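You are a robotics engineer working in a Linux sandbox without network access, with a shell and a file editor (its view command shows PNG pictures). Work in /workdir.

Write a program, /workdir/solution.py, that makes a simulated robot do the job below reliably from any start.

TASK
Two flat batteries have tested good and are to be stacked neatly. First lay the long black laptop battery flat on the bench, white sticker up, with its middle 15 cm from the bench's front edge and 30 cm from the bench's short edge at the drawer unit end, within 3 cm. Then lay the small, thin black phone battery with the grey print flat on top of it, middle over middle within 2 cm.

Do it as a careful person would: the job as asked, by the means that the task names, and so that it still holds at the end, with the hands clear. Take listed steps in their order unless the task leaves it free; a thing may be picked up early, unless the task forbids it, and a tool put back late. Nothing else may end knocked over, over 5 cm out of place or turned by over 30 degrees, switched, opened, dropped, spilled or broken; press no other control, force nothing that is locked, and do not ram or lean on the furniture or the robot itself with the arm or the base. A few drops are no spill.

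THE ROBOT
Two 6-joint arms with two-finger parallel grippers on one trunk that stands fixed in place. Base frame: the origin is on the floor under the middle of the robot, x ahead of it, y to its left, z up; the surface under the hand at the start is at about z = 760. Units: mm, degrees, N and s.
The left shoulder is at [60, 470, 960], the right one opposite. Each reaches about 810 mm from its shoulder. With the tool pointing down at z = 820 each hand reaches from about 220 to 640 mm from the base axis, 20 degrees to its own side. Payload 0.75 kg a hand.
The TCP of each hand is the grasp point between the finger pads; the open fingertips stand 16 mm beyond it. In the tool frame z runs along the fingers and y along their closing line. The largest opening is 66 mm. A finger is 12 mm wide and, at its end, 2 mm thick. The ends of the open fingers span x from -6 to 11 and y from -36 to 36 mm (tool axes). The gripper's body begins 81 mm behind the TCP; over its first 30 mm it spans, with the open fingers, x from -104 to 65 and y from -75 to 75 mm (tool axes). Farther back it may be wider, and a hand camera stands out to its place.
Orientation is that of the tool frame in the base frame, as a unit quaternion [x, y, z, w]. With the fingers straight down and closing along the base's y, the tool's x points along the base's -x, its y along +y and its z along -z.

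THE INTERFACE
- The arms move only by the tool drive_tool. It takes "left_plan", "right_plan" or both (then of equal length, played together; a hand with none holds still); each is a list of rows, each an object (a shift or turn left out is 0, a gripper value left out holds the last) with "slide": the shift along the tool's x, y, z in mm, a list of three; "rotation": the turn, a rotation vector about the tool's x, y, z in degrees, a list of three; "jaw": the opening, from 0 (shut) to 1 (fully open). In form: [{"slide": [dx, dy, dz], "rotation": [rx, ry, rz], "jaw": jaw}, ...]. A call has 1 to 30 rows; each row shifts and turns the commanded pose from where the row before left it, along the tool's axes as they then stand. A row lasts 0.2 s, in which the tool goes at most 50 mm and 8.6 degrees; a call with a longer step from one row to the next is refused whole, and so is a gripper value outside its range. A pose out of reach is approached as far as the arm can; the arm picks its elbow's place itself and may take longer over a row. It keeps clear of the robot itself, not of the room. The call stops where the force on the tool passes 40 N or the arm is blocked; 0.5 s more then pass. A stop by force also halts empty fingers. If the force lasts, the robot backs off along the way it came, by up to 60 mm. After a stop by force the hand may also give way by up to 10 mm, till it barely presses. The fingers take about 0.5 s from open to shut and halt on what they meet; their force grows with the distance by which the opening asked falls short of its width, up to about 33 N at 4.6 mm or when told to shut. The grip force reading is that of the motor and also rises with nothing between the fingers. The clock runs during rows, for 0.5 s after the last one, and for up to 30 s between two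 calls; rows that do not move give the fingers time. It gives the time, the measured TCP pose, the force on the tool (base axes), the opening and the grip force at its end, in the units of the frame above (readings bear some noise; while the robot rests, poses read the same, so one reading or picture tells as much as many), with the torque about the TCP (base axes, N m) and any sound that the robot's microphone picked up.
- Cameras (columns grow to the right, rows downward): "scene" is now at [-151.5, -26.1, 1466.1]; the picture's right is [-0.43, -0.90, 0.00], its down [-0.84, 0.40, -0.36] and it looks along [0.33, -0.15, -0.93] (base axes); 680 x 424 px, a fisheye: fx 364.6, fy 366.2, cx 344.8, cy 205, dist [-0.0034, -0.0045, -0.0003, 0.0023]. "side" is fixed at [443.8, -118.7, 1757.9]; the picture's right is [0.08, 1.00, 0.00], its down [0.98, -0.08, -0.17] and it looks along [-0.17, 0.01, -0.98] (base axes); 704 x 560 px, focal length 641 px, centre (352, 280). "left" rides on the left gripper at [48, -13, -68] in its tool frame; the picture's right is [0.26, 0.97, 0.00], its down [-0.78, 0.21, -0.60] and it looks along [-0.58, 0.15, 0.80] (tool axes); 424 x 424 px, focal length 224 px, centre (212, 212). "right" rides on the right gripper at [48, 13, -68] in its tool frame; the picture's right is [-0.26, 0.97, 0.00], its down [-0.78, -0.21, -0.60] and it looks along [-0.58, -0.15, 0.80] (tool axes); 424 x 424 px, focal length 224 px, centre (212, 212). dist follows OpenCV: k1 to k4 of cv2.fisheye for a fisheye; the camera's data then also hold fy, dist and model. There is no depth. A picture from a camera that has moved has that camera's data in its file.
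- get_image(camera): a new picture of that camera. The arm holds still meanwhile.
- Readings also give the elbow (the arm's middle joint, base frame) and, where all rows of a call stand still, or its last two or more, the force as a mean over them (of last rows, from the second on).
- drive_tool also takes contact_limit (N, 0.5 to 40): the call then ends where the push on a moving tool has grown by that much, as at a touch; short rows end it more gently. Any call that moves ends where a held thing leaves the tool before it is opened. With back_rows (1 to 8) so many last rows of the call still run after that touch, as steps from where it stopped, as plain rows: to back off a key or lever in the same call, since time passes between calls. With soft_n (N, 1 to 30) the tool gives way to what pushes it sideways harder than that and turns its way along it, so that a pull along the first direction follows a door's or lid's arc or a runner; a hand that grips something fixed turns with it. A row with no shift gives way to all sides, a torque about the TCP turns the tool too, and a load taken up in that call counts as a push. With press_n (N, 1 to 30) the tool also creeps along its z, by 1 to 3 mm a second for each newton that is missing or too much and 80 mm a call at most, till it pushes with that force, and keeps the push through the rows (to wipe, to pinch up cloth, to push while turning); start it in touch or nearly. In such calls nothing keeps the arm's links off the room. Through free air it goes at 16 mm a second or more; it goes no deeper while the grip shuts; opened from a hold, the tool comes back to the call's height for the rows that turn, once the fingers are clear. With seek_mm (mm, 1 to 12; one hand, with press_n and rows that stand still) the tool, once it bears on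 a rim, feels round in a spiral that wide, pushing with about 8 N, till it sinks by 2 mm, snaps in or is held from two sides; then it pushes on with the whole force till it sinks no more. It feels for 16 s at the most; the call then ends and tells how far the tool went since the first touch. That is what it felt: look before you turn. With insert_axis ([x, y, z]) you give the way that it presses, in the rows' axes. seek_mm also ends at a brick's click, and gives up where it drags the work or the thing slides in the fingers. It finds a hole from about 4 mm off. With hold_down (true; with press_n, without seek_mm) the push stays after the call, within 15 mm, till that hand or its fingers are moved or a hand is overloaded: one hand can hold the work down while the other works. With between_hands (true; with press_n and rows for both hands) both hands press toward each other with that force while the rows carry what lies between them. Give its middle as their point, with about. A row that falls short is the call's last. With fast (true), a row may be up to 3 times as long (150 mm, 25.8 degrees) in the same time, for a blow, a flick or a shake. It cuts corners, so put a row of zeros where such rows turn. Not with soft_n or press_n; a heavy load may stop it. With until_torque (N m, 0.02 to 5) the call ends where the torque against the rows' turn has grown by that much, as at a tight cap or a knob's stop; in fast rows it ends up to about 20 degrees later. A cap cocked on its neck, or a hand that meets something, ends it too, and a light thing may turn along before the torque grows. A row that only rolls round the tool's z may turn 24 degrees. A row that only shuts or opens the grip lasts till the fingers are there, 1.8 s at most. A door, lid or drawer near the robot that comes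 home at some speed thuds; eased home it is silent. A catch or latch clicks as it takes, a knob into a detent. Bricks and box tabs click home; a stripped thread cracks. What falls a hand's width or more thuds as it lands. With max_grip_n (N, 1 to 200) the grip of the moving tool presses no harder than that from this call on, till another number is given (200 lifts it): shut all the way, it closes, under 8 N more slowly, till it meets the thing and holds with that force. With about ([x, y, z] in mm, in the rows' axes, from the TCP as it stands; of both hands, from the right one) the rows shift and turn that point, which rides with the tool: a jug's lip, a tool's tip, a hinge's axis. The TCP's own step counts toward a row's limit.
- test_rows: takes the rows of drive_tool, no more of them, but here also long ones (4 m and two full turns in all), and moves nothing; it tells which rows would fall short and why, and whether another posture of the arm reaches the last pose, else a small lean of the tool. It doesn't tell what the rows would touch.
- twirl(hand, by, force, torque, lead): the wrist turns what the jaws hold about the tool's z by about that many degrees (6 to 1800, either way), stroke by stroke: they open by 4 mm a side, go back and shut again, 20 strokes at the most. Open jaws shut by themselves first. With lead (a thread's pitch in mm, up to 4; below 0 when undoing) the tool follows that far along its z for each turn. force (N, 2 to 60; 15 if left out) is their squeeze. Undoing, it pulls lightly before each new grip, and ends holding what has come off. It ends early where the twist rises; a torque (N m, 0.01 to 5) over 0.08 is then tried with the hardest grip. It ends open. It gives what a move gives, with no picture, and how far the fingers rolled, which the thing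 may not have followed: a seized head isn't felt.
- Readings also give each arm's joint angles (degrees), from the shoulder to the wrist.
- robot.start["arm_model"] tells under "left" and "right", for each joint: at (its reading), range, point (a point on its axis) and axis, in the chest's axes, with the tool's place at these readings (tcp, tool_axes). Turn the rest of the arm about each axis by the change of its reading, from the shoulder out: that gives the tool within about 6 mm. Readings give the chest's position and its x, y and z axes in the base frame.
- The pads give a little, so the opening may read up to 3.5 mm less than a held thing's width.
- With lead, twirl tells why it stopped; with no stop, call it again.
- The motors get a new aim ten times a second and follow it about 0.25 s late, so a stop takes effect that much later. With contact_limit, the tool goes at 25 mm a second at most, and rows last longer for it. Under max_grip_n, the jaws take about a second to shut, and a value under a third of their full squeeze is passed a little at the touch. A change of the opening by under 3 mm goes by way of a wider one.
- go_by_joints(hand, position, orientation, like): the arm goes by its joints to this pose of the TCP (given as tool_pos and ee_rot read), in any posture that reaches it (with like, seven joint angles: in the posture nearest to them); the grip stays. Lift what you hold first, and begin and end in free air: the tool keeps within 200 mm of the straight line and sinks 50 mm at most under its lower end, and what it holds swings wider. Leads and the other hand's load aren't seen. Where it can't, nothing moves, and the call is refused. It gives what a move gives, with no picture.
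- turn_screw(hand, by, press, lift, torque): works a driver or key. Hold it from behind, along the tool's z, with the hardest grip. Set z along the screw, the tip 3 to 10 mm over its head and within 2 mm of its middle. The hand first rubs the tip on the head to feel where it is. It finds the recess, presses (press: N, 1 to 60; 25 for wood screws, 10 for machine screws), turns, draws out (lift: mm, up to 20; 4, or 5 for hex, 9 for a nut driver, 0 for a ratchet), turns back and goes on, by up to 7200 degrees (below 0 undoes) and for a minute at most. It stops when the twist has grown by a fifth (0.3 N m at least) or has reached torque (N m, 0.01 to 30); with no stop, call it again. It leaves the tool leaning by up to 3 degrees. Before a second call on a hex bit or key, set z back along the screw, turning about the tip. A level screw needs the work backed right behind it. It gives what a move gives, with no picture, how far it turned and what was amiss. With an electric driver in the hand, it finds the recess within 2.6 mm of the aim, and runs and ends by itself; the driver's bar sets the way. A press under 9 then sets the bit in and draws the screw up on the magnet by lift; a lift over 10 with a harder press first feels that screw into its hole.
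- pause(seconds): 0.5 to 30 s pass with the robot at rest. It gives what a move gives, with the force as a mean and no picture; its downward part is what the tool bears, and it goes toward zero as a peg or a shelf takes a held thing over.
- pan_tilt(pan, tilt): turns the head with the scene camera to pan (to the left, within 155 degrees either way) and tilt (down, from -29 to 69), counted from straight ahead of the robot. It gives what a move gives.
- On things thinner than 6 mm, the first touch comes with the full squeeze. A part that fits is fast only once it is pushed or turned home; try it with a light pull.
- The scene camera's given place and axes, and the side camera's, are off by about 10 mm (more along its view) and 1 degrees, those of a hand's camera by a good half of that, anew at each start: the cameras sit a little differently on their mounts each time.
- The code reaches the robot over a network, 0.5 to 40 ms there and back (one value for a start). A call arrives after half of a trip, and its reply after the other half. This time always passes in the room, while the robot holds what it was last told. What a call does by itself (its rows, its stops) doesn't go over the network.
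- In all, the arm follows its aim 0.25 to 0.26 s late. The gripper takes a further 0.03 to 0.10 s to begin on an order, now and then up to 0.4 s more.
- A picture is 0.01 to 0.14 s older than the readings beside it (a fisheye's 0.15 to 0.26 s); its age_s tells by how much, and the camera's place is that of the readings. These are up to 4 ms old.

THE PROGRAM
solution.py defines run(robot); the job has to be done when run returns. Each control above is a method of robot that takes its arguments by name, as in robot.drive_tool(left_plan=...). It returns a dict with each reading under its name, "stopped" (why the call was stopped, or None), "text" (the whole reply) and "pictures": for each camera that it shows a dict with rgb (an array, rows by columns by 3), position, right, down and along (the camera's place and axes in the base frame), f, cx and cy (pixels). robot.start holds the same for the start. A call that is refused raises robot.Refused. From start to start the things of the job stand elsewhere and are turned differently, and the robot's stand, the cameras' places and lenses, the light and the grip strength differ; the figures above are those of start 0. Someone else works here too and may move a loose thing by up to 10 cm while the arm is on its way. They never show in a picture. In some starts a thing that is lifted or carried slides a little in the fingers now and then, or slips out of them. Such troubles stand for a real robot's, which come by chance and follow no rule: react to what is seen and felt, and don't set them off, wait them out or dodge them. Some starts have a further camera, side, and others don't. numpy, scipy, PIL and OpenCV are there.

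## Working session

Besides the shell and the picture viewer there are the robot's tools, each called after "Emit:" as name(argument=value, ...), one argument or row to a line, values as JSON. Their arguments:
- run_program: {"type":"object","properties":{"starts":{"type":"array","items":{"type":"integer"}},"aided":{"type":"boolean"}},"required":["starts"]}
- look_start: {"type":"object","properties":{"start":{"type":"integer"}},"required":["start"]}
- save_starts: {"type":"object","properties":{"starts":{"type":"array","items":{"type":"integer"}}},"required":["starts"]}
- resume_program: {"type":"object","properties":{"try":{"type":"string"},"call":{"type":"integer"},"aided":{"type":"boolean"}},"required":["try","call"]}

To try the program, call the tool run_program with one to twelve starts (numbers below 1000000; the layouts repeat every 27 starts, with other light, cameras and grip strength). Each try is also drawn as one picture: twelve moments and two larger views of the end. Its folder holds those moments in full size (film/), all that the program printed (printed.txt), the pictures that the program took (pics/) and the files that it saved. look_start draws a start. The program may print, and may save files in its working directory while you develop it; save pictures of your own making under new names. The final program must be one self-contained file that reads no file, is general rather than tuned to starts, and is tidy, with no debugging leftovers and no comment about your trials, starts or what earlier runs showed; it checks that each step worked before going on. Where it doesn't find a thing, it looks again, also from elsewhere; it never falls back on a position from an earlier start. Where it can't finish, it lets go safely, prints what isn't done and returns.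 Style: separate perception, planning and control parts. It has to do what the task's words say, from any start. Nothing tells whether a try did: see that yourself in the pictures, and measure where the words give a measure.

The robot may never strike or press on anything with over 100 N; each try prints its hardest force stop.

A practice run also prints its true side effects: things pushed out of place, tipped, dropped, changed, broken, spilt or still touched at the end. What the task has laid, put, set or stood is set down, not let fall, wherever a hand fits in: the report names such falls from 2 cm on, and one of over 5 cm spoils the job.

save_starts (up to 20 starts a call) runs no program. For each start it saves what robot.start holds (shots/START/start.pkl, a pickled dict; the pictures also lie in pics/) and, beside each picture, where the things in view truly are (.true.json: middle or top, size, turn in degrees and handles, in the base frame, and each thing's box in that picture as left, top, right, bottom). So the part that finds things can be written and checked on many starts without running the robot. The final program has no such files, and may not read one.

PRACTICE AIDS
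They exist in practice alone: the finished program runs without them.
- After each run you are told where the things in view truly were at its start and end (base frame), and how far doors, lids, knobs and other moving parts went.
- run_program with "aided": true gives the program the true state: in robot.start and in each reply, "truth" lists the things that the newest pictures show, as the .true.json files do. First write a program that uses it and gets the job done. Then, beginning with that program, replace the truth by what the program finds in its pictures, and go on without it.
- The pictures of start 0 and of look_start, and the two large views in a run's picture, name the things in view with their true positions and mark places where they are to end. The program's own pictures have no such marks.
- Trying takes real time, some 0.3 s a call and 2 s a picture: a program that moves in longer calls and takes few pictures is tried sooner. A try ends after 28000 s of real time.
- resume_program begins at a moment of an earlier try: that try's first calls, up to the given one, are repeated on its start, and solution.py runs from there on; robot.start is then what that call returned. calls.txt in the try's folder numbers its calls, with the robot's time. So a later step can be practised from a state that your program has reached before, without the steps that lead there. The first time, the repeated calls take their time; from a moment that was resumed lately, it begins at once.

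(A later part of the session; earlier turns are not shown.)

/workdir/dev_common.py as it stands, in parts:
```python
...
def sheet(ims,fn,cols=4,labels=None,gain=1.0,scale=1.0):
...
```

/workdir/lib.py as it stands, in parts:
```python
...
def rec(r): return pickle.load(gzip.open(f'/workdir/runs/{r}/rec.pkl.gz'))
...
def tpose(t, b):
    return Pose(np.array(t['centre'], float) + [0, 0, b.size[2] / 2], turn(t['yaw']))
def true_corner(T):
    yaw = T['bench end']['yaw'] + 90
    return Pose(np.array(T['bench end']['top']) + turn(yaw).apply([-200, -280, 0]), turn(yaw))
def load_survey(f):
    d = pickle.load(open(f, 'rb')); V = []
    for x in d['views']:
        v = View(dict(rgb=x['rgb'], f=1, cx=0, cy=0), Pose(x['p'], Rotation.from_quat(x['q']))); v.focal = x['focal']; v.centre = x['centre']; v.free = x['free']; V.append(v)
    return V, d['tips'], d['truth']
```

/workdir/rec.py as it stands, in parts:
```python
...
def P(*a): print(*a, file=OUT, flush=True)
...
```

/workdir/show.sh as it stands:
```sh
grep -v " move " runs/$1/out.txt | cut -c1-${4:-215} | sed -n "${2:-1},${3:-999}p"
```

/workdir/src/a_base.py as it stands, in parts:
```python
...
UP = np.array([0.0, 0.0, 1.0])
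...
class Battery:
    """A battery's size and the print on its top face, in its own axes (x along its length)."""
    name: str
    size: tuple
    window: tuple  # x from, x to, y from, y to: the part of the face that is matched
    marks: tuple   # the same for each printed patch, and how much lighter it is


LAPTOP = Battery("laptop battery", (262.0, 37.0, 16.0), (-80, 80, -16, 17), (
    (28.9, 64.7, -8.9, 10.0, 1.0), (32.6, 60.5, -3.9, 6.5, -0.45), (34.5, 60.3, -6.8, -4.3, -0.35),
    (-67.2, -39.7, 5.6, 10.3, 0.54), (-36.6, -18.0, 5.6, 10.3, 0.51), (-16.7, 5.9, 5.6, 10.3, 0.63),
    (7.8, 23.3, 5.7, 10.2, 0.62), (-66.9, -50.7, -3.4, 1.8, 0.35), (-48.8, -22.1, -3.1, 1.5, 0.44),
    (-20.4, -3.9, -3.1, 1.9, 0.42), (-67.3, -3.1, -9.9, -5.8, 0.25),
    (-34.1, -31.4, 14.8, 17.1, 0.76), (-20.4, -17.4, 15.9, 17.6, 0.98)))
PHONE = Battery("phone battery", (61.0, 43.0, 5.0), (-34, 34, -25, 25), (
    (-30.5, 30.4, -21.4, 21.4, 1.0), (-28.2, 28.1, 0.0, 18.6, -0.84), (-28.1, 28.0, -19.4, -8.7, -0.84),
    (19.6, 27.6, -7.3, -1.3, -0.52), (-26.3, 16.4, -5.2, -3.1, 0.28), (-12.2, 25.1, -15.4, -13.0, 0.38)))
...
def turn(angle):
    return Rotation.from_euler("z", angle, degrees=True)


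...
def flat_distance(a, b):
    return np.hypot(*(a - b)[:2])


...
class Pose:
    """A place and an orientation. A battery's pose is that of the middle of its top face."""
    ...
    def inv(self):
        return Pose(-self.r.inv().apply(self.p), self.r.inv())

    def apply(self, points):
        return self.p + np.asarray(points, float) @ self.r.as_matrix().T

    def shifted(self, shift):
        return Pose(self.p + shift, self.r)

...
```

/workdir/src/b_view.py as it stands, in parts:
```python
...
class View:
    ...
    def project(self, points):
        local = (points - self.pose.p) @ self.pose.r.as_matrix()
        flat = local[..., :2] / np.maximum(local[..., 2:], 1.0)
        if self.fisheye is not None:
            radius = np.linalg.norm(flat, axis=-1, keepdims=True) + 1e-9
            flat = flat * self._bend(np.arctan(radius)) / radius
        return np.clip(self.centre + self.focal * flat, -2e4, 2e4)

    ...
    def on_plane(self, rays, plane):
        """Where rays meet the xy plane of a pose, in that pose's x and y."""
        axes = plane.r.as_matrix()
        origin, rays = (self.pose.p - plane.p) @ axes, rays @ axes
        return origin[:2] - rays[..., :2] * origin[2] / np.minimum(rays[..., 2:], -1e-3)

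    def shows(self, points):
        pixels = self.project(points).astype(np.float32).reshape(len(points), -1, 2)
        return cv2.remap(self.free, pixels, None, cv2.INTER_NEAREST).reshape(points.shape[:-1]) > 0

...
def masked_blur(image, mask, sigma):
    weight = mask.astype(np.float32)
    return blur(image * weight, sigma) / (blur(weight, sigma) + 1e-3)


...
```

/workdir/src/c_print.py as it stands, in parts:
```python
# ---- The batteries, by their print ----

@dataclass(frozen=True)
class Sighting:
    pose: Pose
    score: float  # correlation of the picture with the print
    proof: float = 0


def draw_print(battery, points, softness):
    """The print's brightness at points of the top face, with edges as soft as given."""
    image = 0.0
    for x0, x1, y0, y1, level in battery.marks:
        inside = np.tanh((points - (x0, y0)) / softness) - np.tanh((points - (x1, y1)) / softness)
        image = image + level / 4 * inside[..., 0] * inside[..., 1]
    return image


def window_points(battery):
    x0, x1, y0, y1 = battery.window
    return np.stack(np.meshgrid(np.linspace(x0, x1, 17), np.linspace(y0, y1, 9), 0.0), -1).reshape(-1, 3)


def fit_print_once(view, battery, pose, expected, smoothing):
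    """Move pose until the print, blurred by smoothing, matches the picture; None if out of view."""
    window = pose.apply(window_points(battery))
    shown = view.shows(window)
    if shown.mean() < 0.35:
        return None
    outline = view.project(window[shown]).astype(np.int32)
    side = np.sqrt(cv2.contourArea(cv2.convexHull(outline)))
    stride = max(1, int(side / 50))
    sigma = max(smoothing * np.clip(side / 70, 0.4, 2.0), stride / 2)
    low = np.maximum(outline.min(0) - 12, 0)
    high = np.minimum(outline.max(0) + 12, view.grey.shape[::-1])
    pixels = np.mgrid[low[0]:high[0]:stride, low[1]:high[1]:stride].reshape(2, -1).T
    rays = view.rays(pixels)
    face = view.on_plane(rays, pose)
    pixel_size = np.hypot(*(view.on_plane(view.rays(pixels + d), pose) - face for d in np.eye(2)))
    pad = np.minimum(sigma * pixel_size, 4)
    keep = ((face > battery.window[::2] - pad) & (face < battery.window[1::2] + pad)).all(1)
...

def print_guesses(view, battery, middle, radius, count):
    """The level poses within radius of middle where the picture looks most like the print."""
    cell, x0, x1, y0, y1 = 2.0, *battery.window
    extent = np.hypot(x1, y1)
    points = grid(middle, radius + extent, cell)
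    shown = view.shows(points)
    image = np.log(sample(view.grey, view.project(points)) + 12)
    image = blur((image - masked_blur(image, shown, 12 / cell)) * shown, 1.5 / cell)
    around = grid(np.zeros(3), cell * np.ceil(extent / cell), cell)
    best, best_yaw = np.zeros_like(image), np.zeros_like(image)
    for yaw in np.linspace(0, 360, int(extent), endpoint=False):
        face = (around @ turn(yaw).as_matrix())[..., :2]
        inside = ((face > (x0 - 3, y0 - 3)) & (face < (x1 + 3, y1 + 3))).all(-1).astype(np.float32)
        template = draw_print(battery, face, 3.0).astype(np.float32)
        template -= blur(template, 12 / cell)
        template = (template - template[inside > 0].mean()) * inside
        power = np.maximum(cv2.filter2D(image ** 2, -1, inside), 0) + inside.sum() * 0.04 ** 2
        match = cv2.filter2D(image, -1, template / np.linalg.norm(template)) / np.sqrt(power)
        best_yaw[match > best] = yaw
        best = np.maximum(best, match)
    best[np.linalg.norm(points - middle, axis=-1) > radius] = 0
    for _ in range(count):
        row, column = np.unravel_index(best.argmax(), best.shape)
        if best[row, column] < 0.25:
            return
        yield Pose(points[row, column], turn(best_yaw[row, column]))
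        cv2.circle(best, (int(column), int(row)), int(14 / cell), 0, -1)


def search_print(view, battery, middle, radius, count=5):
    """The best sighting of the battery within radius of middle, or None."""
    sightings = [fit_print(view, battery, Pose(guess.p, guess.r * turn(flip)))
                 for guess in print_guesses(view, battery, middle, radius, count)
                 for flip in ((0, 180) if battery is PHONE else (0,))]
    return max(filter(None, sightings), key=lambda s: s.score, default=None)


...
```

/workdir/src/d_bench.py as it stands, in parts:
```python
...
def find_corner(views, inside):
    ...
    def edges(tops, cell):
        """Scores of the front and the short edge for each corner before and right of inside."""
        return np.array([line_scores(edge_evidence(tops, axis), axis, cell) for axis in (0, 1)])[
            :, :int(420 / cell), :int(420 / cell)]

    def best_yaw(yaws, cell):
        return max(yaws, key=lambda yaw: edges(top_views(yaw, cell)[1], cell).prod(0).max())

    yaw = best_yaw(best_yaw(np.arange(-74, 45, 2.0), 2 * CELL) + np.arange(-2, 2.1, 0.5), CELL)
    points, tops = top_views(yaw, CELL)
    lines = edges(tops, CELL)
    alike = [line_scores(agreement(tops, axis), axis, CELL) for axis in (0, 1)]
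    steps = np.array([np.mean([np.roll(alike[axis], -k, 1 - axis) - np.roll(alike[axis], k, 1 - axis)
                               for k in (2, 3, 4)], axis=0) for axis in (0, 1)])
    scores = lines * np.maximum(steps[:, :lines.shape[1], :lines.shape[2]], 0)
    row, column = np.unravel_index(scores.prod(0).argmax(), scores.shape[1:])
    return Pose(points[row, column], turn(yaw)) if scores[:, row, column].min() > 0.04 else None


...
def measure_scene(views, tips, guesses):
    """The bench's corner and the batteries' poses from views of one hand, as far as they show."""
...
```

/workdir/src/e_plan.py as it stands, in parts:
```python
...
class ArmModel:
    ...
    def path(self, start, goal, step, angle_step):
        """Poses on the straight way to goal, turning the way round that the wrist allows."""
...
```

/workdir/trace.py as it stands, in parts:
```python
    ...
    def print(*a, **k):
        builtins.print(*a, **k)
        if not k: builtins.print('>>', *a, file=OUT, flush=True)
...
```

```bash
cd /workdir && python - <<'EOF'
from lib import *
for r in sorted(glob.glob('runs/01[01]*')):
    st,log=rec(r[5:])
    for i,(n,k,x) in enumerate(log):
        if x.get('stopped') and '40 N' in x['stopped']:
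            s=list(k)[0][:-5]; p=[y for m,_,y in log[:i] if m=='drive_tool'][-1]
            rows=k[s+'_plan']
            print(r,i+1,x['stopped'][:20],s,p[s+'_tool_pos'],p[s+'_force'],'->',x[s+'_tool_pos'],x[s+'_force'],len(rows),[np.round(q.get('slide',[0]),1).tolist() for q in rows[:2]])
EOF
sh show.sh 011_start25 3 9 200; sh show.sh 011_start19 3 40 200 | grep -v observe
```

```text
runs/010_start13 75 stopped in row 3 (le left [513.7, -58.6, 933.9] [-1.7, 2.5, -6.8] -> [512.3, -59.2, 943.5] [-19.8, 25.3, -4.0] 3 [[3.4, -0.1, 3.1], [-6.2, 0.4, -9.0]]
runs/010_start7 144 stopped in row 2 (le left [517.7, -46.2, 901.3] [16.8, -20.4, -2.1] -> [519.1, -44.3, 912.1] [-21.4, 25.2, -3.1] 21 [[3.4, 2.7, 2.9], [3.5, 20.1, -26.9]]
runs/011_start1 87 stopped in row 1 (ri right [294.7, 59.3, 775.8] [-9.1, -19.7, 12.9] -> [295.4, 58.7, 776.2] [-2.8, -5.6, -1.0] 2 [[0], [0]]
runs/011_start11 210 stopped in row 1 (le left [292.6, 192.3, 780.3] [-8.0, 12.8, 19.7] -> [292.3, 190.8, 780.3] [0.7, -2.6, -0.4] 2 [[0], [0]]
runs/011_start2 123 stopped in row 1 (le left [368.7, 192.9, 774.7] [-8.0, 7.7, 20.7] -> [372.0, 190.8, 775.3] [7.6, -9.8, 0.3] 2 [[0], [0]]
runs/011_start3 92 stopped in row 1 (le left [312.2, 192.3, 776.1] [-12.4, 12.8, 31.4] -> [310.2, 186.2, 776.0] [0.4, 0.0, -0.3] 2 [[0], [0]]
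#21 measure_scene [([ 197.9 -156.8  760. ] y-45.0 t0.0), {laptop: ([ 546.1 -186.9  769. ] y-134.3 t0.0)}] uv [267.5 225.    9. ] T[547.0, -186.0, 768.0] y-135 t0 T[630.0, 101.0, 762.0] y-157 t0 [15s]
#21 measure_scene uverr [-1.1 -0.6] [15s]
#25 choose_grip Grip(side='right', heading=180, lean=16, twist=180) spare 97 43 place ([516.1 -50.8 776. ] y45.0 t0.0) 
#29 observe laptop ([ 543.3 -191.3  771.8] y-133.4 t0.0) s0.96 tip-top [ 6.4  0.9 82.2] hand [179.   14.6   0.1] skew [-0.7  1.2  0. ] T[547.0, -186.0, 768.0] y-135 t0 
#31 observe laptop ([ 544.3 -189.1  771.9] y-133.2 t0.0) s0.95 tip-top [-1.4  0.3 54.9] hand [180.   16.2   0.2] skew [-0.2  1.   0. ] T[547.0, -186.0, 768.0] y-135 t0 
#33 observe laptop ([ 544.8 -187.2  772.4] y-133.2 t0.0) s0.89 tip-top [-2.7 -1.4 22.1] hand [179.7  17.    1.1] skew [0.9 1.1 0. ] T[547.0, -186.0, 768.0] y-135 t0 
#36 observe laptop ([ 545.2 -186.9  772. ] y-133.1 t0.0) s0.91 tip-top [ 1.   0.3 12.1] hand [180.1  16.2   1.8] skew [2.3 2.7 0. ] T[547.0, -186.0, 768.0] y-135 t0 
#21 measure_scene [([ 484.4 -445.2  760. ] y45.0 t0.0), {laptop: ([ 546.3 -178.3  771.9] y-134.2 t0.0)}] uv [232.5 145.   11.9] T[553.0, -181.0, 768.0] y-135 t0 T[637.0, 114.0, 762.0] y28 t0 [9s]
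#21 measure_scene uverr [-36.8 -88.3] [9s]
#25 choose_grip Grip(side='right', heading=180, lean=12, twist=180) spare 79 138 place ([ 378.3 -127.   776. ] y135.0 t0.0) 
#48 set_jaws r 0 -> 36.7 at [ 554.4 -181.2  764.9] 
#52 look_at_load load [ -0.6  -0.2 -11.9] [179.7  11.    1.1] s0.91 at ([ 552.6 -180.8  795.4] y-136.7 t2.6) T[552.0, -178.0, 786.0] y-135 t2 
#60 look_at_load load [ -0.2   0.2 -14.8] [179.5  10.4  -7.2] s0.90 at ([ 386.4 -134.   799.1] y-45.3 t8.3) T[384.0, -135.0, 787.0] y-43 t4 [4s]
#67 lower_until_touch err [0.1 0.7 1.2] [14s]
#68 set_jaws r 59.0 -> 58.5 at [ 389.9 -126.   768.8] 
#71 set_jaws r 66.0 -> 65.5 at [ 391.  -126.1  815.7] 
#80 measure_scene [([ 190.8 -154.   760. ] y-44.5 t0.0), {laptop: ([ 376.2 -129.4  774.8] y-41.4 t0.0)}] uv [115.  147.5  14.8] T[383.0, -131.0, 768.0] y-42 t0 T[637.0, 114.0, 762.0] y28 t0 [5s]
#80 measure_scene uverr [ 1.3 -1. ] [5s]
#84 choose_grip Grip(side='right', heading=0, lean=18, twist=0) spare 139 52 place ([508.  -45.1 776. ] y45.5 t0.0) 
#97 set_jaws r 0 -> 36.7 at [ 379.5 -132.6  760.2] 
#101 look_at_load load [ -3.7  -0.  -10.8] [ 0.  17.6  0.1] s0.00 at ([ 379.1 -133.   787.8] y-43.6 t0.1) T[382.0, -131.0, 784.0] y-42 t0 
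#109 look_at_load load [ -3.7  -0.  -10.8] [ 0.  17.6  0.1] s0.00 at ([511.1 -48.9 789.2] y45.6 t0.2) T[508.0, -49.0, 780.0] y47 t2 
#115 lower_until_touch err [1.8 0.3 4.1] [13s]
#116 set_jaws r 59.0 -> 58.1 at [513.5 -51.  764.7] 
#119 set_jaws r 66.0 -> 65.5 at [512.9 -48.7 812.9] 
#128 measure_scene [([ 192.9 -158.1  760. ] y-44.0 t0.0), {laptop: ([505.6 -43.  772.3] y47.5 t0.0)}] uv [145.  300.   12.3] T[510.0, -49.0, 768.0] y47 t0 T[637.0, 114.0, 762.0] y28 t0 [17s]
#128 measure_scene uverr [-0.6  3.7] [17s]
#132 choose_grip Grip(side='right', heading=180, lean=18, twist=180) spare 92 52 place ([505.6 -43.  777.3] y47.5 t0.0) 
#138 set_jaws r 65.0 -> 65.5 at [513.  -50.8 809. ] 
>> Setback: the phone battery was not where it had been seen.
#154 measure_scene [([ 193.4 -157.5  760. ] y-44.0 t0.0), {laptop: ([506.1 -42.4 772.2] y47.5 t0.0)}] uv [145.  300.   12.2] T[510.0, -49.0, 768.0] y47 t0 T[637.0, 114.0, 762.0] y28 t0 [12s]
#154 measure_scene uverr [-0.6  3.7] [12s]
#158 choose_grip Grip(side='right', heading=180, lean=18, twist=180) spare 92 51 place ([506.1 -42.4 777.2] y47.5 t0.0) 
```

```bash
cd /workdir && sh show.sh 011_start25 10 24 200 | grep -v observe; for r in runs/011*; do for f in $r/surv_*.pkl; do cp $f data/surv_$(basename $r)_$(basename $f | cut -c6-); done; done; ls data | grep surv_011_start25; python - <<'EOF'
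from lib import *
ims=[]
for f in ('011_start19_021',)+tuple(os.path.basename(x)[5:-4] for x in sorted(glob.glob('data/surv_011_start25*'))[1:3]):
    V,tips,T=load_survey(f'data/surv_{f}.pkl'); ims+=[v.rgb for v in V]
sheet(ims,'viz/a.png',4,gain=1.4,scale=0.9)
EOF
```

```text
#39 set_jaws r 0 -> 37.1 at [ 545.3 -184.8  761.2] 
#43 look_at_load load [ -2.5  -0.5 -11.2] [179.6  15.4   0.4] s0.89 at ([ 545.6 -183.6  795.5] y-132.8 t2.7) T[546.0, -182.0, 791.0] y-135 t2 
#50 look_at_load load [ -2.8  -0.7 -10.4] [179.5  15.1   1.5] s0.90 at ([515.9 -51.2 793.8] y-134.7 t1.5) T[515.0, -49.0, 789.0] y-136 t2 
#58 lower_until_touch err [ 1.2  1.3 -6.7] [14s]
#59 set_jaws r 59.0 -> 58.9 at [516.2 -48.6 762.6] 
#61 set_jaws r 66.0 -> 65.9 at [514.4 -49.4 798.5] 
#70 measure_scene [None, {laptop: ([516.1 -47.6 768. ] y-136.4 t0.0)}] T[517.0, -48.0, 768.0] y-137 t0 T[630.0, 101.0, 762.0] y-157 t0 [5s]
>> Setback: the laptop battery and the bench's edges were not all seen.
#82 measure_scene [None, {laptop: ([520.4 -51.9 770.4] y-135.3 t0.0)}] T[517.0, -48.0, 768.0] y-137 t0 T[630.0, 101.0, 762.0] y-157 t0 [10s]
>> Setback: the laptop battery and the bench's edges were not all seen.
#94 measure_scene [([ 196.2 -164.4  760. ] y-44.0 t0.0), {laptop: ([517.8 -50.9 772.1] y-134.8 t0.0)}] uv [152.5 305.   12.1] T[517.0, -48.0, 768.0] y-137 t0 T[630.0, 101.0, 762.0] y-157 t0 [5s]
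#94 measure_scene uverr [2.7 3.1] [5s]
#98 choose_grip Grip(side='right', heading=0, lean=14, twist=180) spare 130 34 place ([517.8 -50.9 777.1] y-134.8 t0.0) 
surv_011_start25_021.pkl
surv_011_start25_070.pkl
surv_011_start25_082.pkl
surv_011_start25_094.pkl
surv_011_start25_120.pkl
surv_011_start25_147.pkl
surv_011_start25_175.pkl
surv_011_start25_201.pkl
```

View /workdir/viz/a.png

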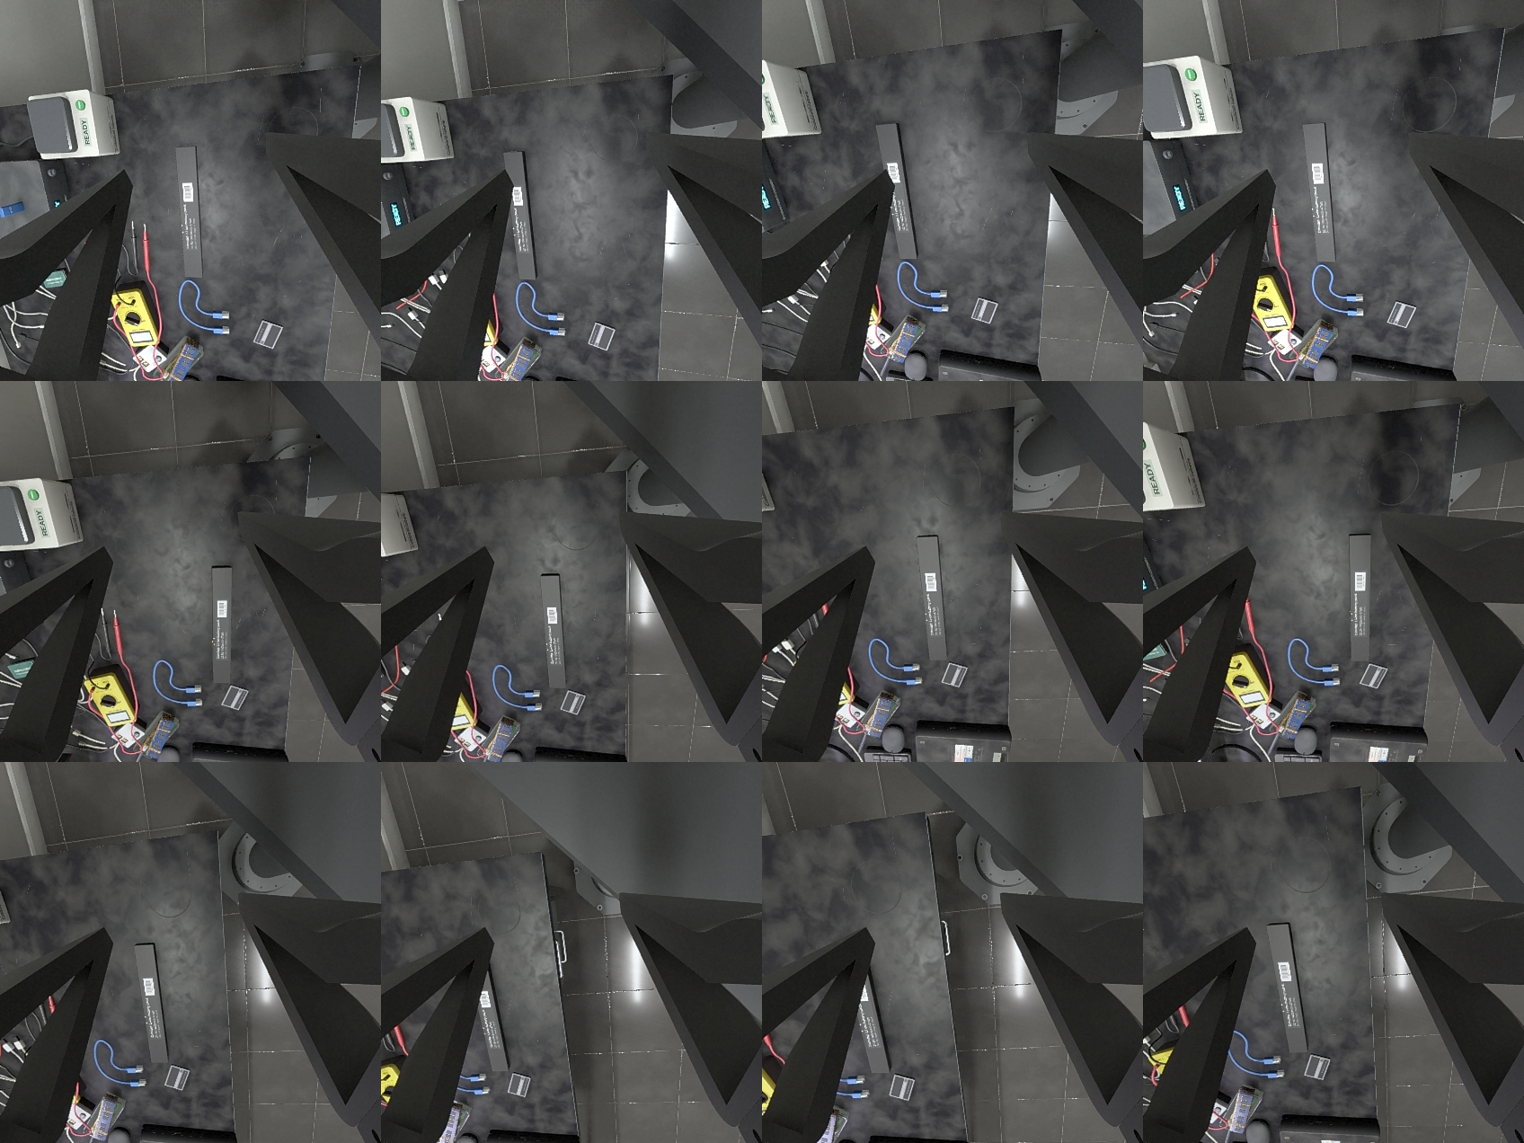

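```bash
cd /workdir && python - <<'EOF'
s=open('src/a_base.py').read()
s=s.replace('''    window: tuple  # x from, x to, y from, y to: the part of the face that is matched
    marks: tuple   # the same for each printed patch, and how much lighter it is
''','''    window: tuple  # x from, x to, y from, y to: the part of the face that is matched
    detail: tuple  # the same for the part without the boldest mark, which other things may mimic
    marks: tuple   # the same for each printed patch, and how much lighter it is
''')
s=s.replace("(-80, 80, -16, 17), (","(-80, 80, -16, 17), (-85, 22, -20, 20), (").replace("(-34, 34, -25, 25), (","(-34, 34, -25, 25), (-40, 40, 4, 30), (")
open('src/a_base.py','w').write(s)

s=open('src/c_print.py').read()
a=s.index('def print_guesses'); b=s.index('def search_print')
guesses=s[a:b].replace("((face > (x0 - 3, y0 - 3)) & (face < (x1 + 3, y1 + 3))).all(-1).astype","within(face, battery.window, 3).astype").replace('''    cell, x0, x1, y0, y1 = 2.0, *battery.window
    extent = np.hypot(x1, y1)
''','''    cell, extent = 2.0, np.hypot(*battery.window[1::2])
''')
s='''# ---- The batteries, by their print ----

@dataclass(frozen=True)
class Sighting:
    pose: Pose
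    score: float   # correlation of the picture with the print
    detail: float  # the same without the print's boldest mark

    @property
    def sure(self):
        return self.score > 0.82 and self.detail > 0.74 and self.merit > 1.6

    @property
    def merit(self):
        return self.score + self.detail - self.pose.tilt / 150


def within(points, box, margin=0.0):
    return ((points > np.subtract(box[::2], margin)) & (points < np.add(box[1::2], margin))).all(-1)


def draw_print(battery, points, softness):
    """The print's brightness at points of the top face, with edges as soft as given."""
    image = 0.0
    for x0, x1, y0, y1, level in battery.marks:
        inside = np.tanh((points - (x0, y0)) / softness) - np.tanh((points - (x1, y1)) / softness)
        image = image + level / 4 * inside[..., 0] * inside[..., 1]
    return image


def flattener(points):
    """A function that frees brightnesses at these points of mean, slope and scale."""
    shading = np.linalg.qr(np.c_[np.ones(len(points)), points])[0]

    def flatten(values):
        values = values - shading @ (shading.T @ values)
        return values / (np.linalg.norm(values) + 1e-9)

    return flatten


def print_pixels(view, battery, pose, smoothing):
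    """The pixels that should show the print: their rays, smoothed brightness and softness on the face.

    The last value tells how many independent samples they make. None if too few are in view.
    """
    x0, x1, y0, y1 = battery.window
    window = pose.apply(np.mgrid[x0:x1:17j, y0:y1:9j, 0:1].reshape(3, -1).T)
    shown = view.shows(window)
    if shown.mean() < 0.35:
        return None
    outline = view.project(window[shown]).astype(np.int32)
    side = np.sqrt(cv2.contourArea(cv2.convexHull(outline)))
    stride = max(1, int(side / 50))
    sigma = max(smoothing * np.clip(side / 70, 0.4, 2.0), stride / 2)
    low = np.maximum(outline.min(0) - 12, 0)
    high = np.minimum(outline.max(0) + 12, view.grey.shape[::-1])
    pixels = np.mgrid[low[0]:high[0]:stride, low[1]:high[1]:stride].reshape(2, -1).T
    rays = view.rays(pixels)
    face = view.on_plane(rays, pose)
    pixel_size = np.hypot(*(view.on_plane(view.rays(pixels + d), pose) - face for d in np.eye(2)))
    keep = within(face, battery.window, np.minimum(sigma * pixel_size, 4))
    keep &= view.free[pixels[:, 1], pixels[:, 0]] > 0
    if keep.sum() < 60:
        return None
    grey = masked_blur(view.grey, view.free, sigma)[pixels[:, 1], pixels[:, 0]]
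    softness = 1.2 * np.hypot(sigma, 0.8) * pixel_size
    # Something lighter may lie right beside the battery, such as the other one's sticker.
    model = np.c_[np.ones(len(face)), face, draw_print(battery, face, softness)]
    excess = grey - model @ np.linalg.lstsq(model[keep], grey[keep], rcond=None)[0]
    rim = (abs(face) > np.array(battery.size[:2]) / 2 - 2).any(1)
    keep &= ~rim | (excess < np.percentile(excess[keep], 88))
    return rays[keep], grey[keep], softness[keep], keep.sum() * stride ** 2 / (4 * sigma ** 2 + 4)


def fit_print_once(view, battery, pose, expected, smoothing):
    """Move pose until the print, blurred by smoothing, matches the picture; None if out of view."""
    pixels = print_pixels(view, battery, pose, smoothing)
    if pixels is None:
        return None
    rays, grey, softness, samples = pixels
    flatten = flattener(view.on_plane(rays, pose))
    seen, weight = flatten(grey), np.sqrt(10 * min(samples, 300))

    def moved(x):
        return Pose(pose.p + x[:3], Rotation.from_rotvec(x[3:], degrees=True) * pose.r)

    def misfit(trial):
        drawn = flatten(draw_print(battery, view.on_plane(rays, trial), softness))
        return np.r_[weight * (drawn - seen), (trial.p[2] - expected.p[2]) / 8,
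                     np.degrees(trial.r.apply(UP) - expected.r.apply(UP)) / 4]

    # The solver scales its steps by the unknowns, so they are counted from one.
    best = moved(least_squares(lambda x: misfit(moved(x - 1)), np.ones(6), diff_step=1e-2,
                               ftol=1e-3, xtol=1e-3, max_nfev=15).x - 1)
    face = view.on_plane(rays, best)
    drawn = draw_print(battery, face, softness)

    def correlation(part):
        if part.sum() < 30:
            return 0.0
        flatten_part = flattener(face[part])
        return flatten_part(drawn[part]) @ flatten_part(grey[part])

    return Sighting(best, flatten(drawn) @ seen, correlation(within(face, battery.detail)))


def fit_print(view, battery, guess):
    """The battery's pose refined from a guess, coarse to fine; None if the print is not there."""
    pose = guess
    for smoothing in (3.0, 1.5, 0.6):
        sighting = fit_print_once(view, battery, pose, guess, smoothing)
        if sighting is None or sighting.score < 0.4:
            return None
        pose = sighting.pose
    change = Pose(pose.p - guess.p, guess.r.inv() * pose.r)
    return sighting if change.tilt < 30 and abs(change.p[2]) < 35 else None


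'''+guesses+'''def best_sighting(sightings):
    return max((s for s in sightings if s and s.sure), key=lambda s: s.merit, default=None)


def search_print(view, battery, middle, radius, count=6):
    """The best sighting of the battery within radius of middle, or None."""
    return best_sighting(fit_print(view, battery, Pose(guess.p, guess.r * turn(flip)))
                         for guess in print_guesses(view, battery, middle, radius, count)
                         for flip in ((0, 180) if battery is PHONE else (0,)))


def track_print(view, battery, guess, radius, close_up=False):
    """The battery where it was expected, or else anywhere within radius of there.

    Close up, single letters and bars show, so a looser match at the very place is enough.
    """
    near = fit_print(view, battery, guess)
    if near and near.sure and near.score > 0.93:
        return near
    if near and close_up and near.score > 0.7 and np.linalg.norm(near.pose.p - guess.p) < 6:
        return near
    return best_sighting([near, search_print(view, battery, guess.p, radius, 3)])


'''
open('src/c_print.py','w').write(s)
s=open('src/d_bench.py').read()
s=s.replace("np.arange(-74, 45, 2.0)","np.arange(-66, 23, 2.0)").replace(".min() > 0.04",".min() > 0.05")
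open('src/d_bench.py','w').write(s)
EOF
cat > t23.py <<'EOF'
# full measure_scene on all saved surveys
from lib import *
F=sorted(glob.glob('data/surv_*'))
F=[f for f in F if any(k in f for k in sys.argv[3:])] if sys.argv[3:] else F
for f in F[int(sys.argv[1])::int(sys.argv[2])]:
    V,tips,T=load_survey(f); G={b:tpose(T[b.name],b).shifted(np.array([8,-8,0])) for b in (LAPTOP,PHONE)}
    t=time.time(); c,P=measure_scene(V,tips,G); C=true_corner(T); B=tpose(T[LAPTOP.name],LAPTOP); Q=tpose(T[PHONE.name],PHONE)
    e1=(c.inv().apply(P[LAPTOP].p)-C.inv().apply(B.p)) if c else None
    e2=(P[LAPTOP].inv().apply(P[PHONE].p)-B.inv().apply(Q.p)) if len(P)==2 else None
    bad=e1 is None or e2 is None or abs(e1[:2]).max()>5 or abs(e2[:2]).max()>(3 if flat_distance(B.p,Q.p)<40 else 10)
    print('BAD' if bad else 'ok ',f[10:-4],e1,e2,'%.0fs'%(time.time()-t),flush=True)
EOF
cat > par.sh <<'EOF'
export OMP_NUM_THREADS=1 OPENBLAS_NUM_THREADS=1; s=$1; shift; (python $s 0 2 "$@" & python $s 1 2 "$@"; wait)
EOF
time sh par.sh t23.py > /tmp/o.txt; grep -c ^ok /tmp/o.txt; grep -v ^ok /tmp/o.txt
```

```text
68
BAD 008_start3_000 None [-1.68  2.67  1.83] 7s
BAD 010_start13_085 [-6.74 -2.6  -3.9 ] [1.17 1.52 3.58] 4s
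BAD 010_start13_189 [-2.62 -5.83 -1.33] [-0.74  0.27  0.36] 4s
BAD 011_start25_082 None [0.49 3.21 2.24] 5s
BAD 011_start4_073 [-2.3  -0.51 -7.44] [-16.11   0.25 -11.06] 4s
BAD 011_start4_021 [ 2.45 -3.23 -5.1 ] [-19.75   1.43 -12.78] 7s
BAD 011_start4_126 [-2.3  -0.51 -5.55] [-17.63   0.36 -12.72] 4s
BAD 011_start4_099 [ 0.2   1.99 -7.69] [-16.68   0.5  -11.47] 4s
BAD 011_start4_178 [-2.3  -0.51 -7.15] [-14.46   0.51  -9.72] 4s
BAD 011_start4_152 [-2.3   1.99 -7.68] [-15.96   0.81 -10.89] 4s
BAD 011_start4_232 [ 0.2  -0.51 -6.61] [-17.8    0.85 -13.22] 4s
real	4m15.422s
user	8m9.588s
sys	0m7.864s
```

```bash
cd /workdir && for s in 1 2 3 11 17; do grep -B7 -A2 "lower_until" runs/011_start$s/out.txt | grep -v "observe\|load" | sed -E 's/.*at \[ *[-0-9.]+ +[-0-9.]+ +([0-9.]+) *\] err \[ *[-0-9.]+ +[-0-9.]+ +([-0-9.]+) *\] F \[[-0-9.]+, [-0-9.]+, ([-0-9.]+)\] w ([0-9.]+)/\1(\2)F\3/; s/.*lower_until_touch err \[ *[-0-9.]+ +[-0-9.]+ +([-0-9.]+) *\].*/T\1/; s/.*set_jaws . ([0-9.]+) -> ([0-9.]+).* ([0-9.]+) *\]/J\2@\3/; s/^!!.*/STOP/' | tr '\n' ' ' | sed 's/--/\n/g'; echo; done
```

```text
778.9(0.3)F-9.2  774.7(3.5)F2.1  769.9(0.8)F2.4  763.7(-3.)F0.1  762.1(1.4)F3.9  761.9(2.8)F8.6  761.9(3.)F11.9  T-1.7 J58.8@762.2  799.8(-7.4)F-9.2  
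 773.6(0.6)F5.4  765.1(-0.7)F4.1  761.9(0.4)F4.6  759.5(0.6)F6.0  759.4(2.9)F10.1  759.4(3.)F12.9  T1.4 STOP 
 789.8(-0.7)F-8.2  786.(3.3)F4.6  781.1(0.3)F4.3  777.4(-0.7)F4.0  777.2(2.8)F7.6  776.8(2.6)F9.8  T1.3 J64.8@776.8  814.3(-7.5)F-8.8  
782.(6.8)F1.3  779.(3.9)F2.8  772.6(-1.)F3.1  768.6(-1.)F0.5  767.3(1.7)F4.3  767.1(2.8)F10.2  767.2(3.1)F11.8  T-1. J57.4@768.5  799.9(-13.7)F-9.3  
 770.7(-1.)F5.5  764.4(0.5)F6.5  760.9(0.1)F4.8  758.8(0.9)F8.7  758.7(2.9)F15.5  758.6(2.9)F20.7  T1.5 STOP 
 802.3(-0.1)F2.5  798.1(-0.8)F1.3 [5s] 791.5(0.5)F2.5  787.1(-0.6)F4.9  787.1(3.)F2.7  786.6(2.5)F7.3  T2.7 J65.0@782.  817.5(-9.4)F-7.0  
764.5(-1.4)F2.2  762.3(0.8)F3.0  760.8(1.5)F2.1  760.9(3.1)F4.0  759.9(2.)F4.1  759.8(2.9)F5.0  759.8(3.)F9.6  T-2.3 J58.2@759.7  793.1(-11.6)F-8.7  
 773.1(-0.2)F6.9  765.8(0.1)F6.0  761.9(-0.1)F7.2  759.5(0.6)F9.8  759.7(3.2)F20.7  759.7(3.)F31.4  T1.5 STOP 
 788.8(-0.1)F2.3  783.2(1.8)F4.7  775.5(-3.1)F3.4  774.5(2.)F5.3  773.9(2.4)F6.7  773.7(2.8)F8.5  T-0.2 J64.9@773.6  804.1(-14.5)F-8.5  
775.4(0.5)F2.0  773.2(1.6)F2.2  771.(0.8)F2.6  767.3(-0.7)F2.3  765.(0.7)F3.4  764.4(2.4)F7.7  763.8(2.4)F10.4  T-4.1 J58.5@760.5  796.1(-9.4)F-9.5  
 779.(1.1)F6.4  771.(0.)F6.6  764.9(-1.9)F5.4  764.1(2.2)F12.6  763.9(2.8)F19.7  T1.2 STOP 
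 796.8(-0.5)F1.6  796.9(-0.4)F2.5 [4s] 790.2(0.6)F4.8  785.8(-0.4)F4.3  785.6(2.8)F7.0  785.4(2.8)F8.8  T3.1 J64.9@779.8  814.6(-10.2)F-8.7  
782.5(-0.7)F-0.4  774.6(-0.7)F2.6  768.5(-2.9)F1.8  766.9(1.4)F1.8  765.1(1.2)F4.5  765.(2.9)F6.1  764.9(2.9)F5.6  T-3.3 J58.7@765.1  793.9(-16.3)F-8.6  
 775.7(-0.6)F4.5  769.7(1.)F5.1  764.4(-1.3)F5.2  762.9(1.5)F6.9  762.6(2.7)F11.5  762.6(3.)F21.8  T0.9 J41.9@762.7  
 792.6(10.7)F2.2  789.2(4.6)F3.0  784.4(1.7)F4.0  781.8(1.6)F3.9  776.3(-2.5)F3.9  776.2(2.9)F6.5  775.6(2.4)F6.3  T-0.6 J64.4@775.2  799.2(-21.)F-7.9  
```

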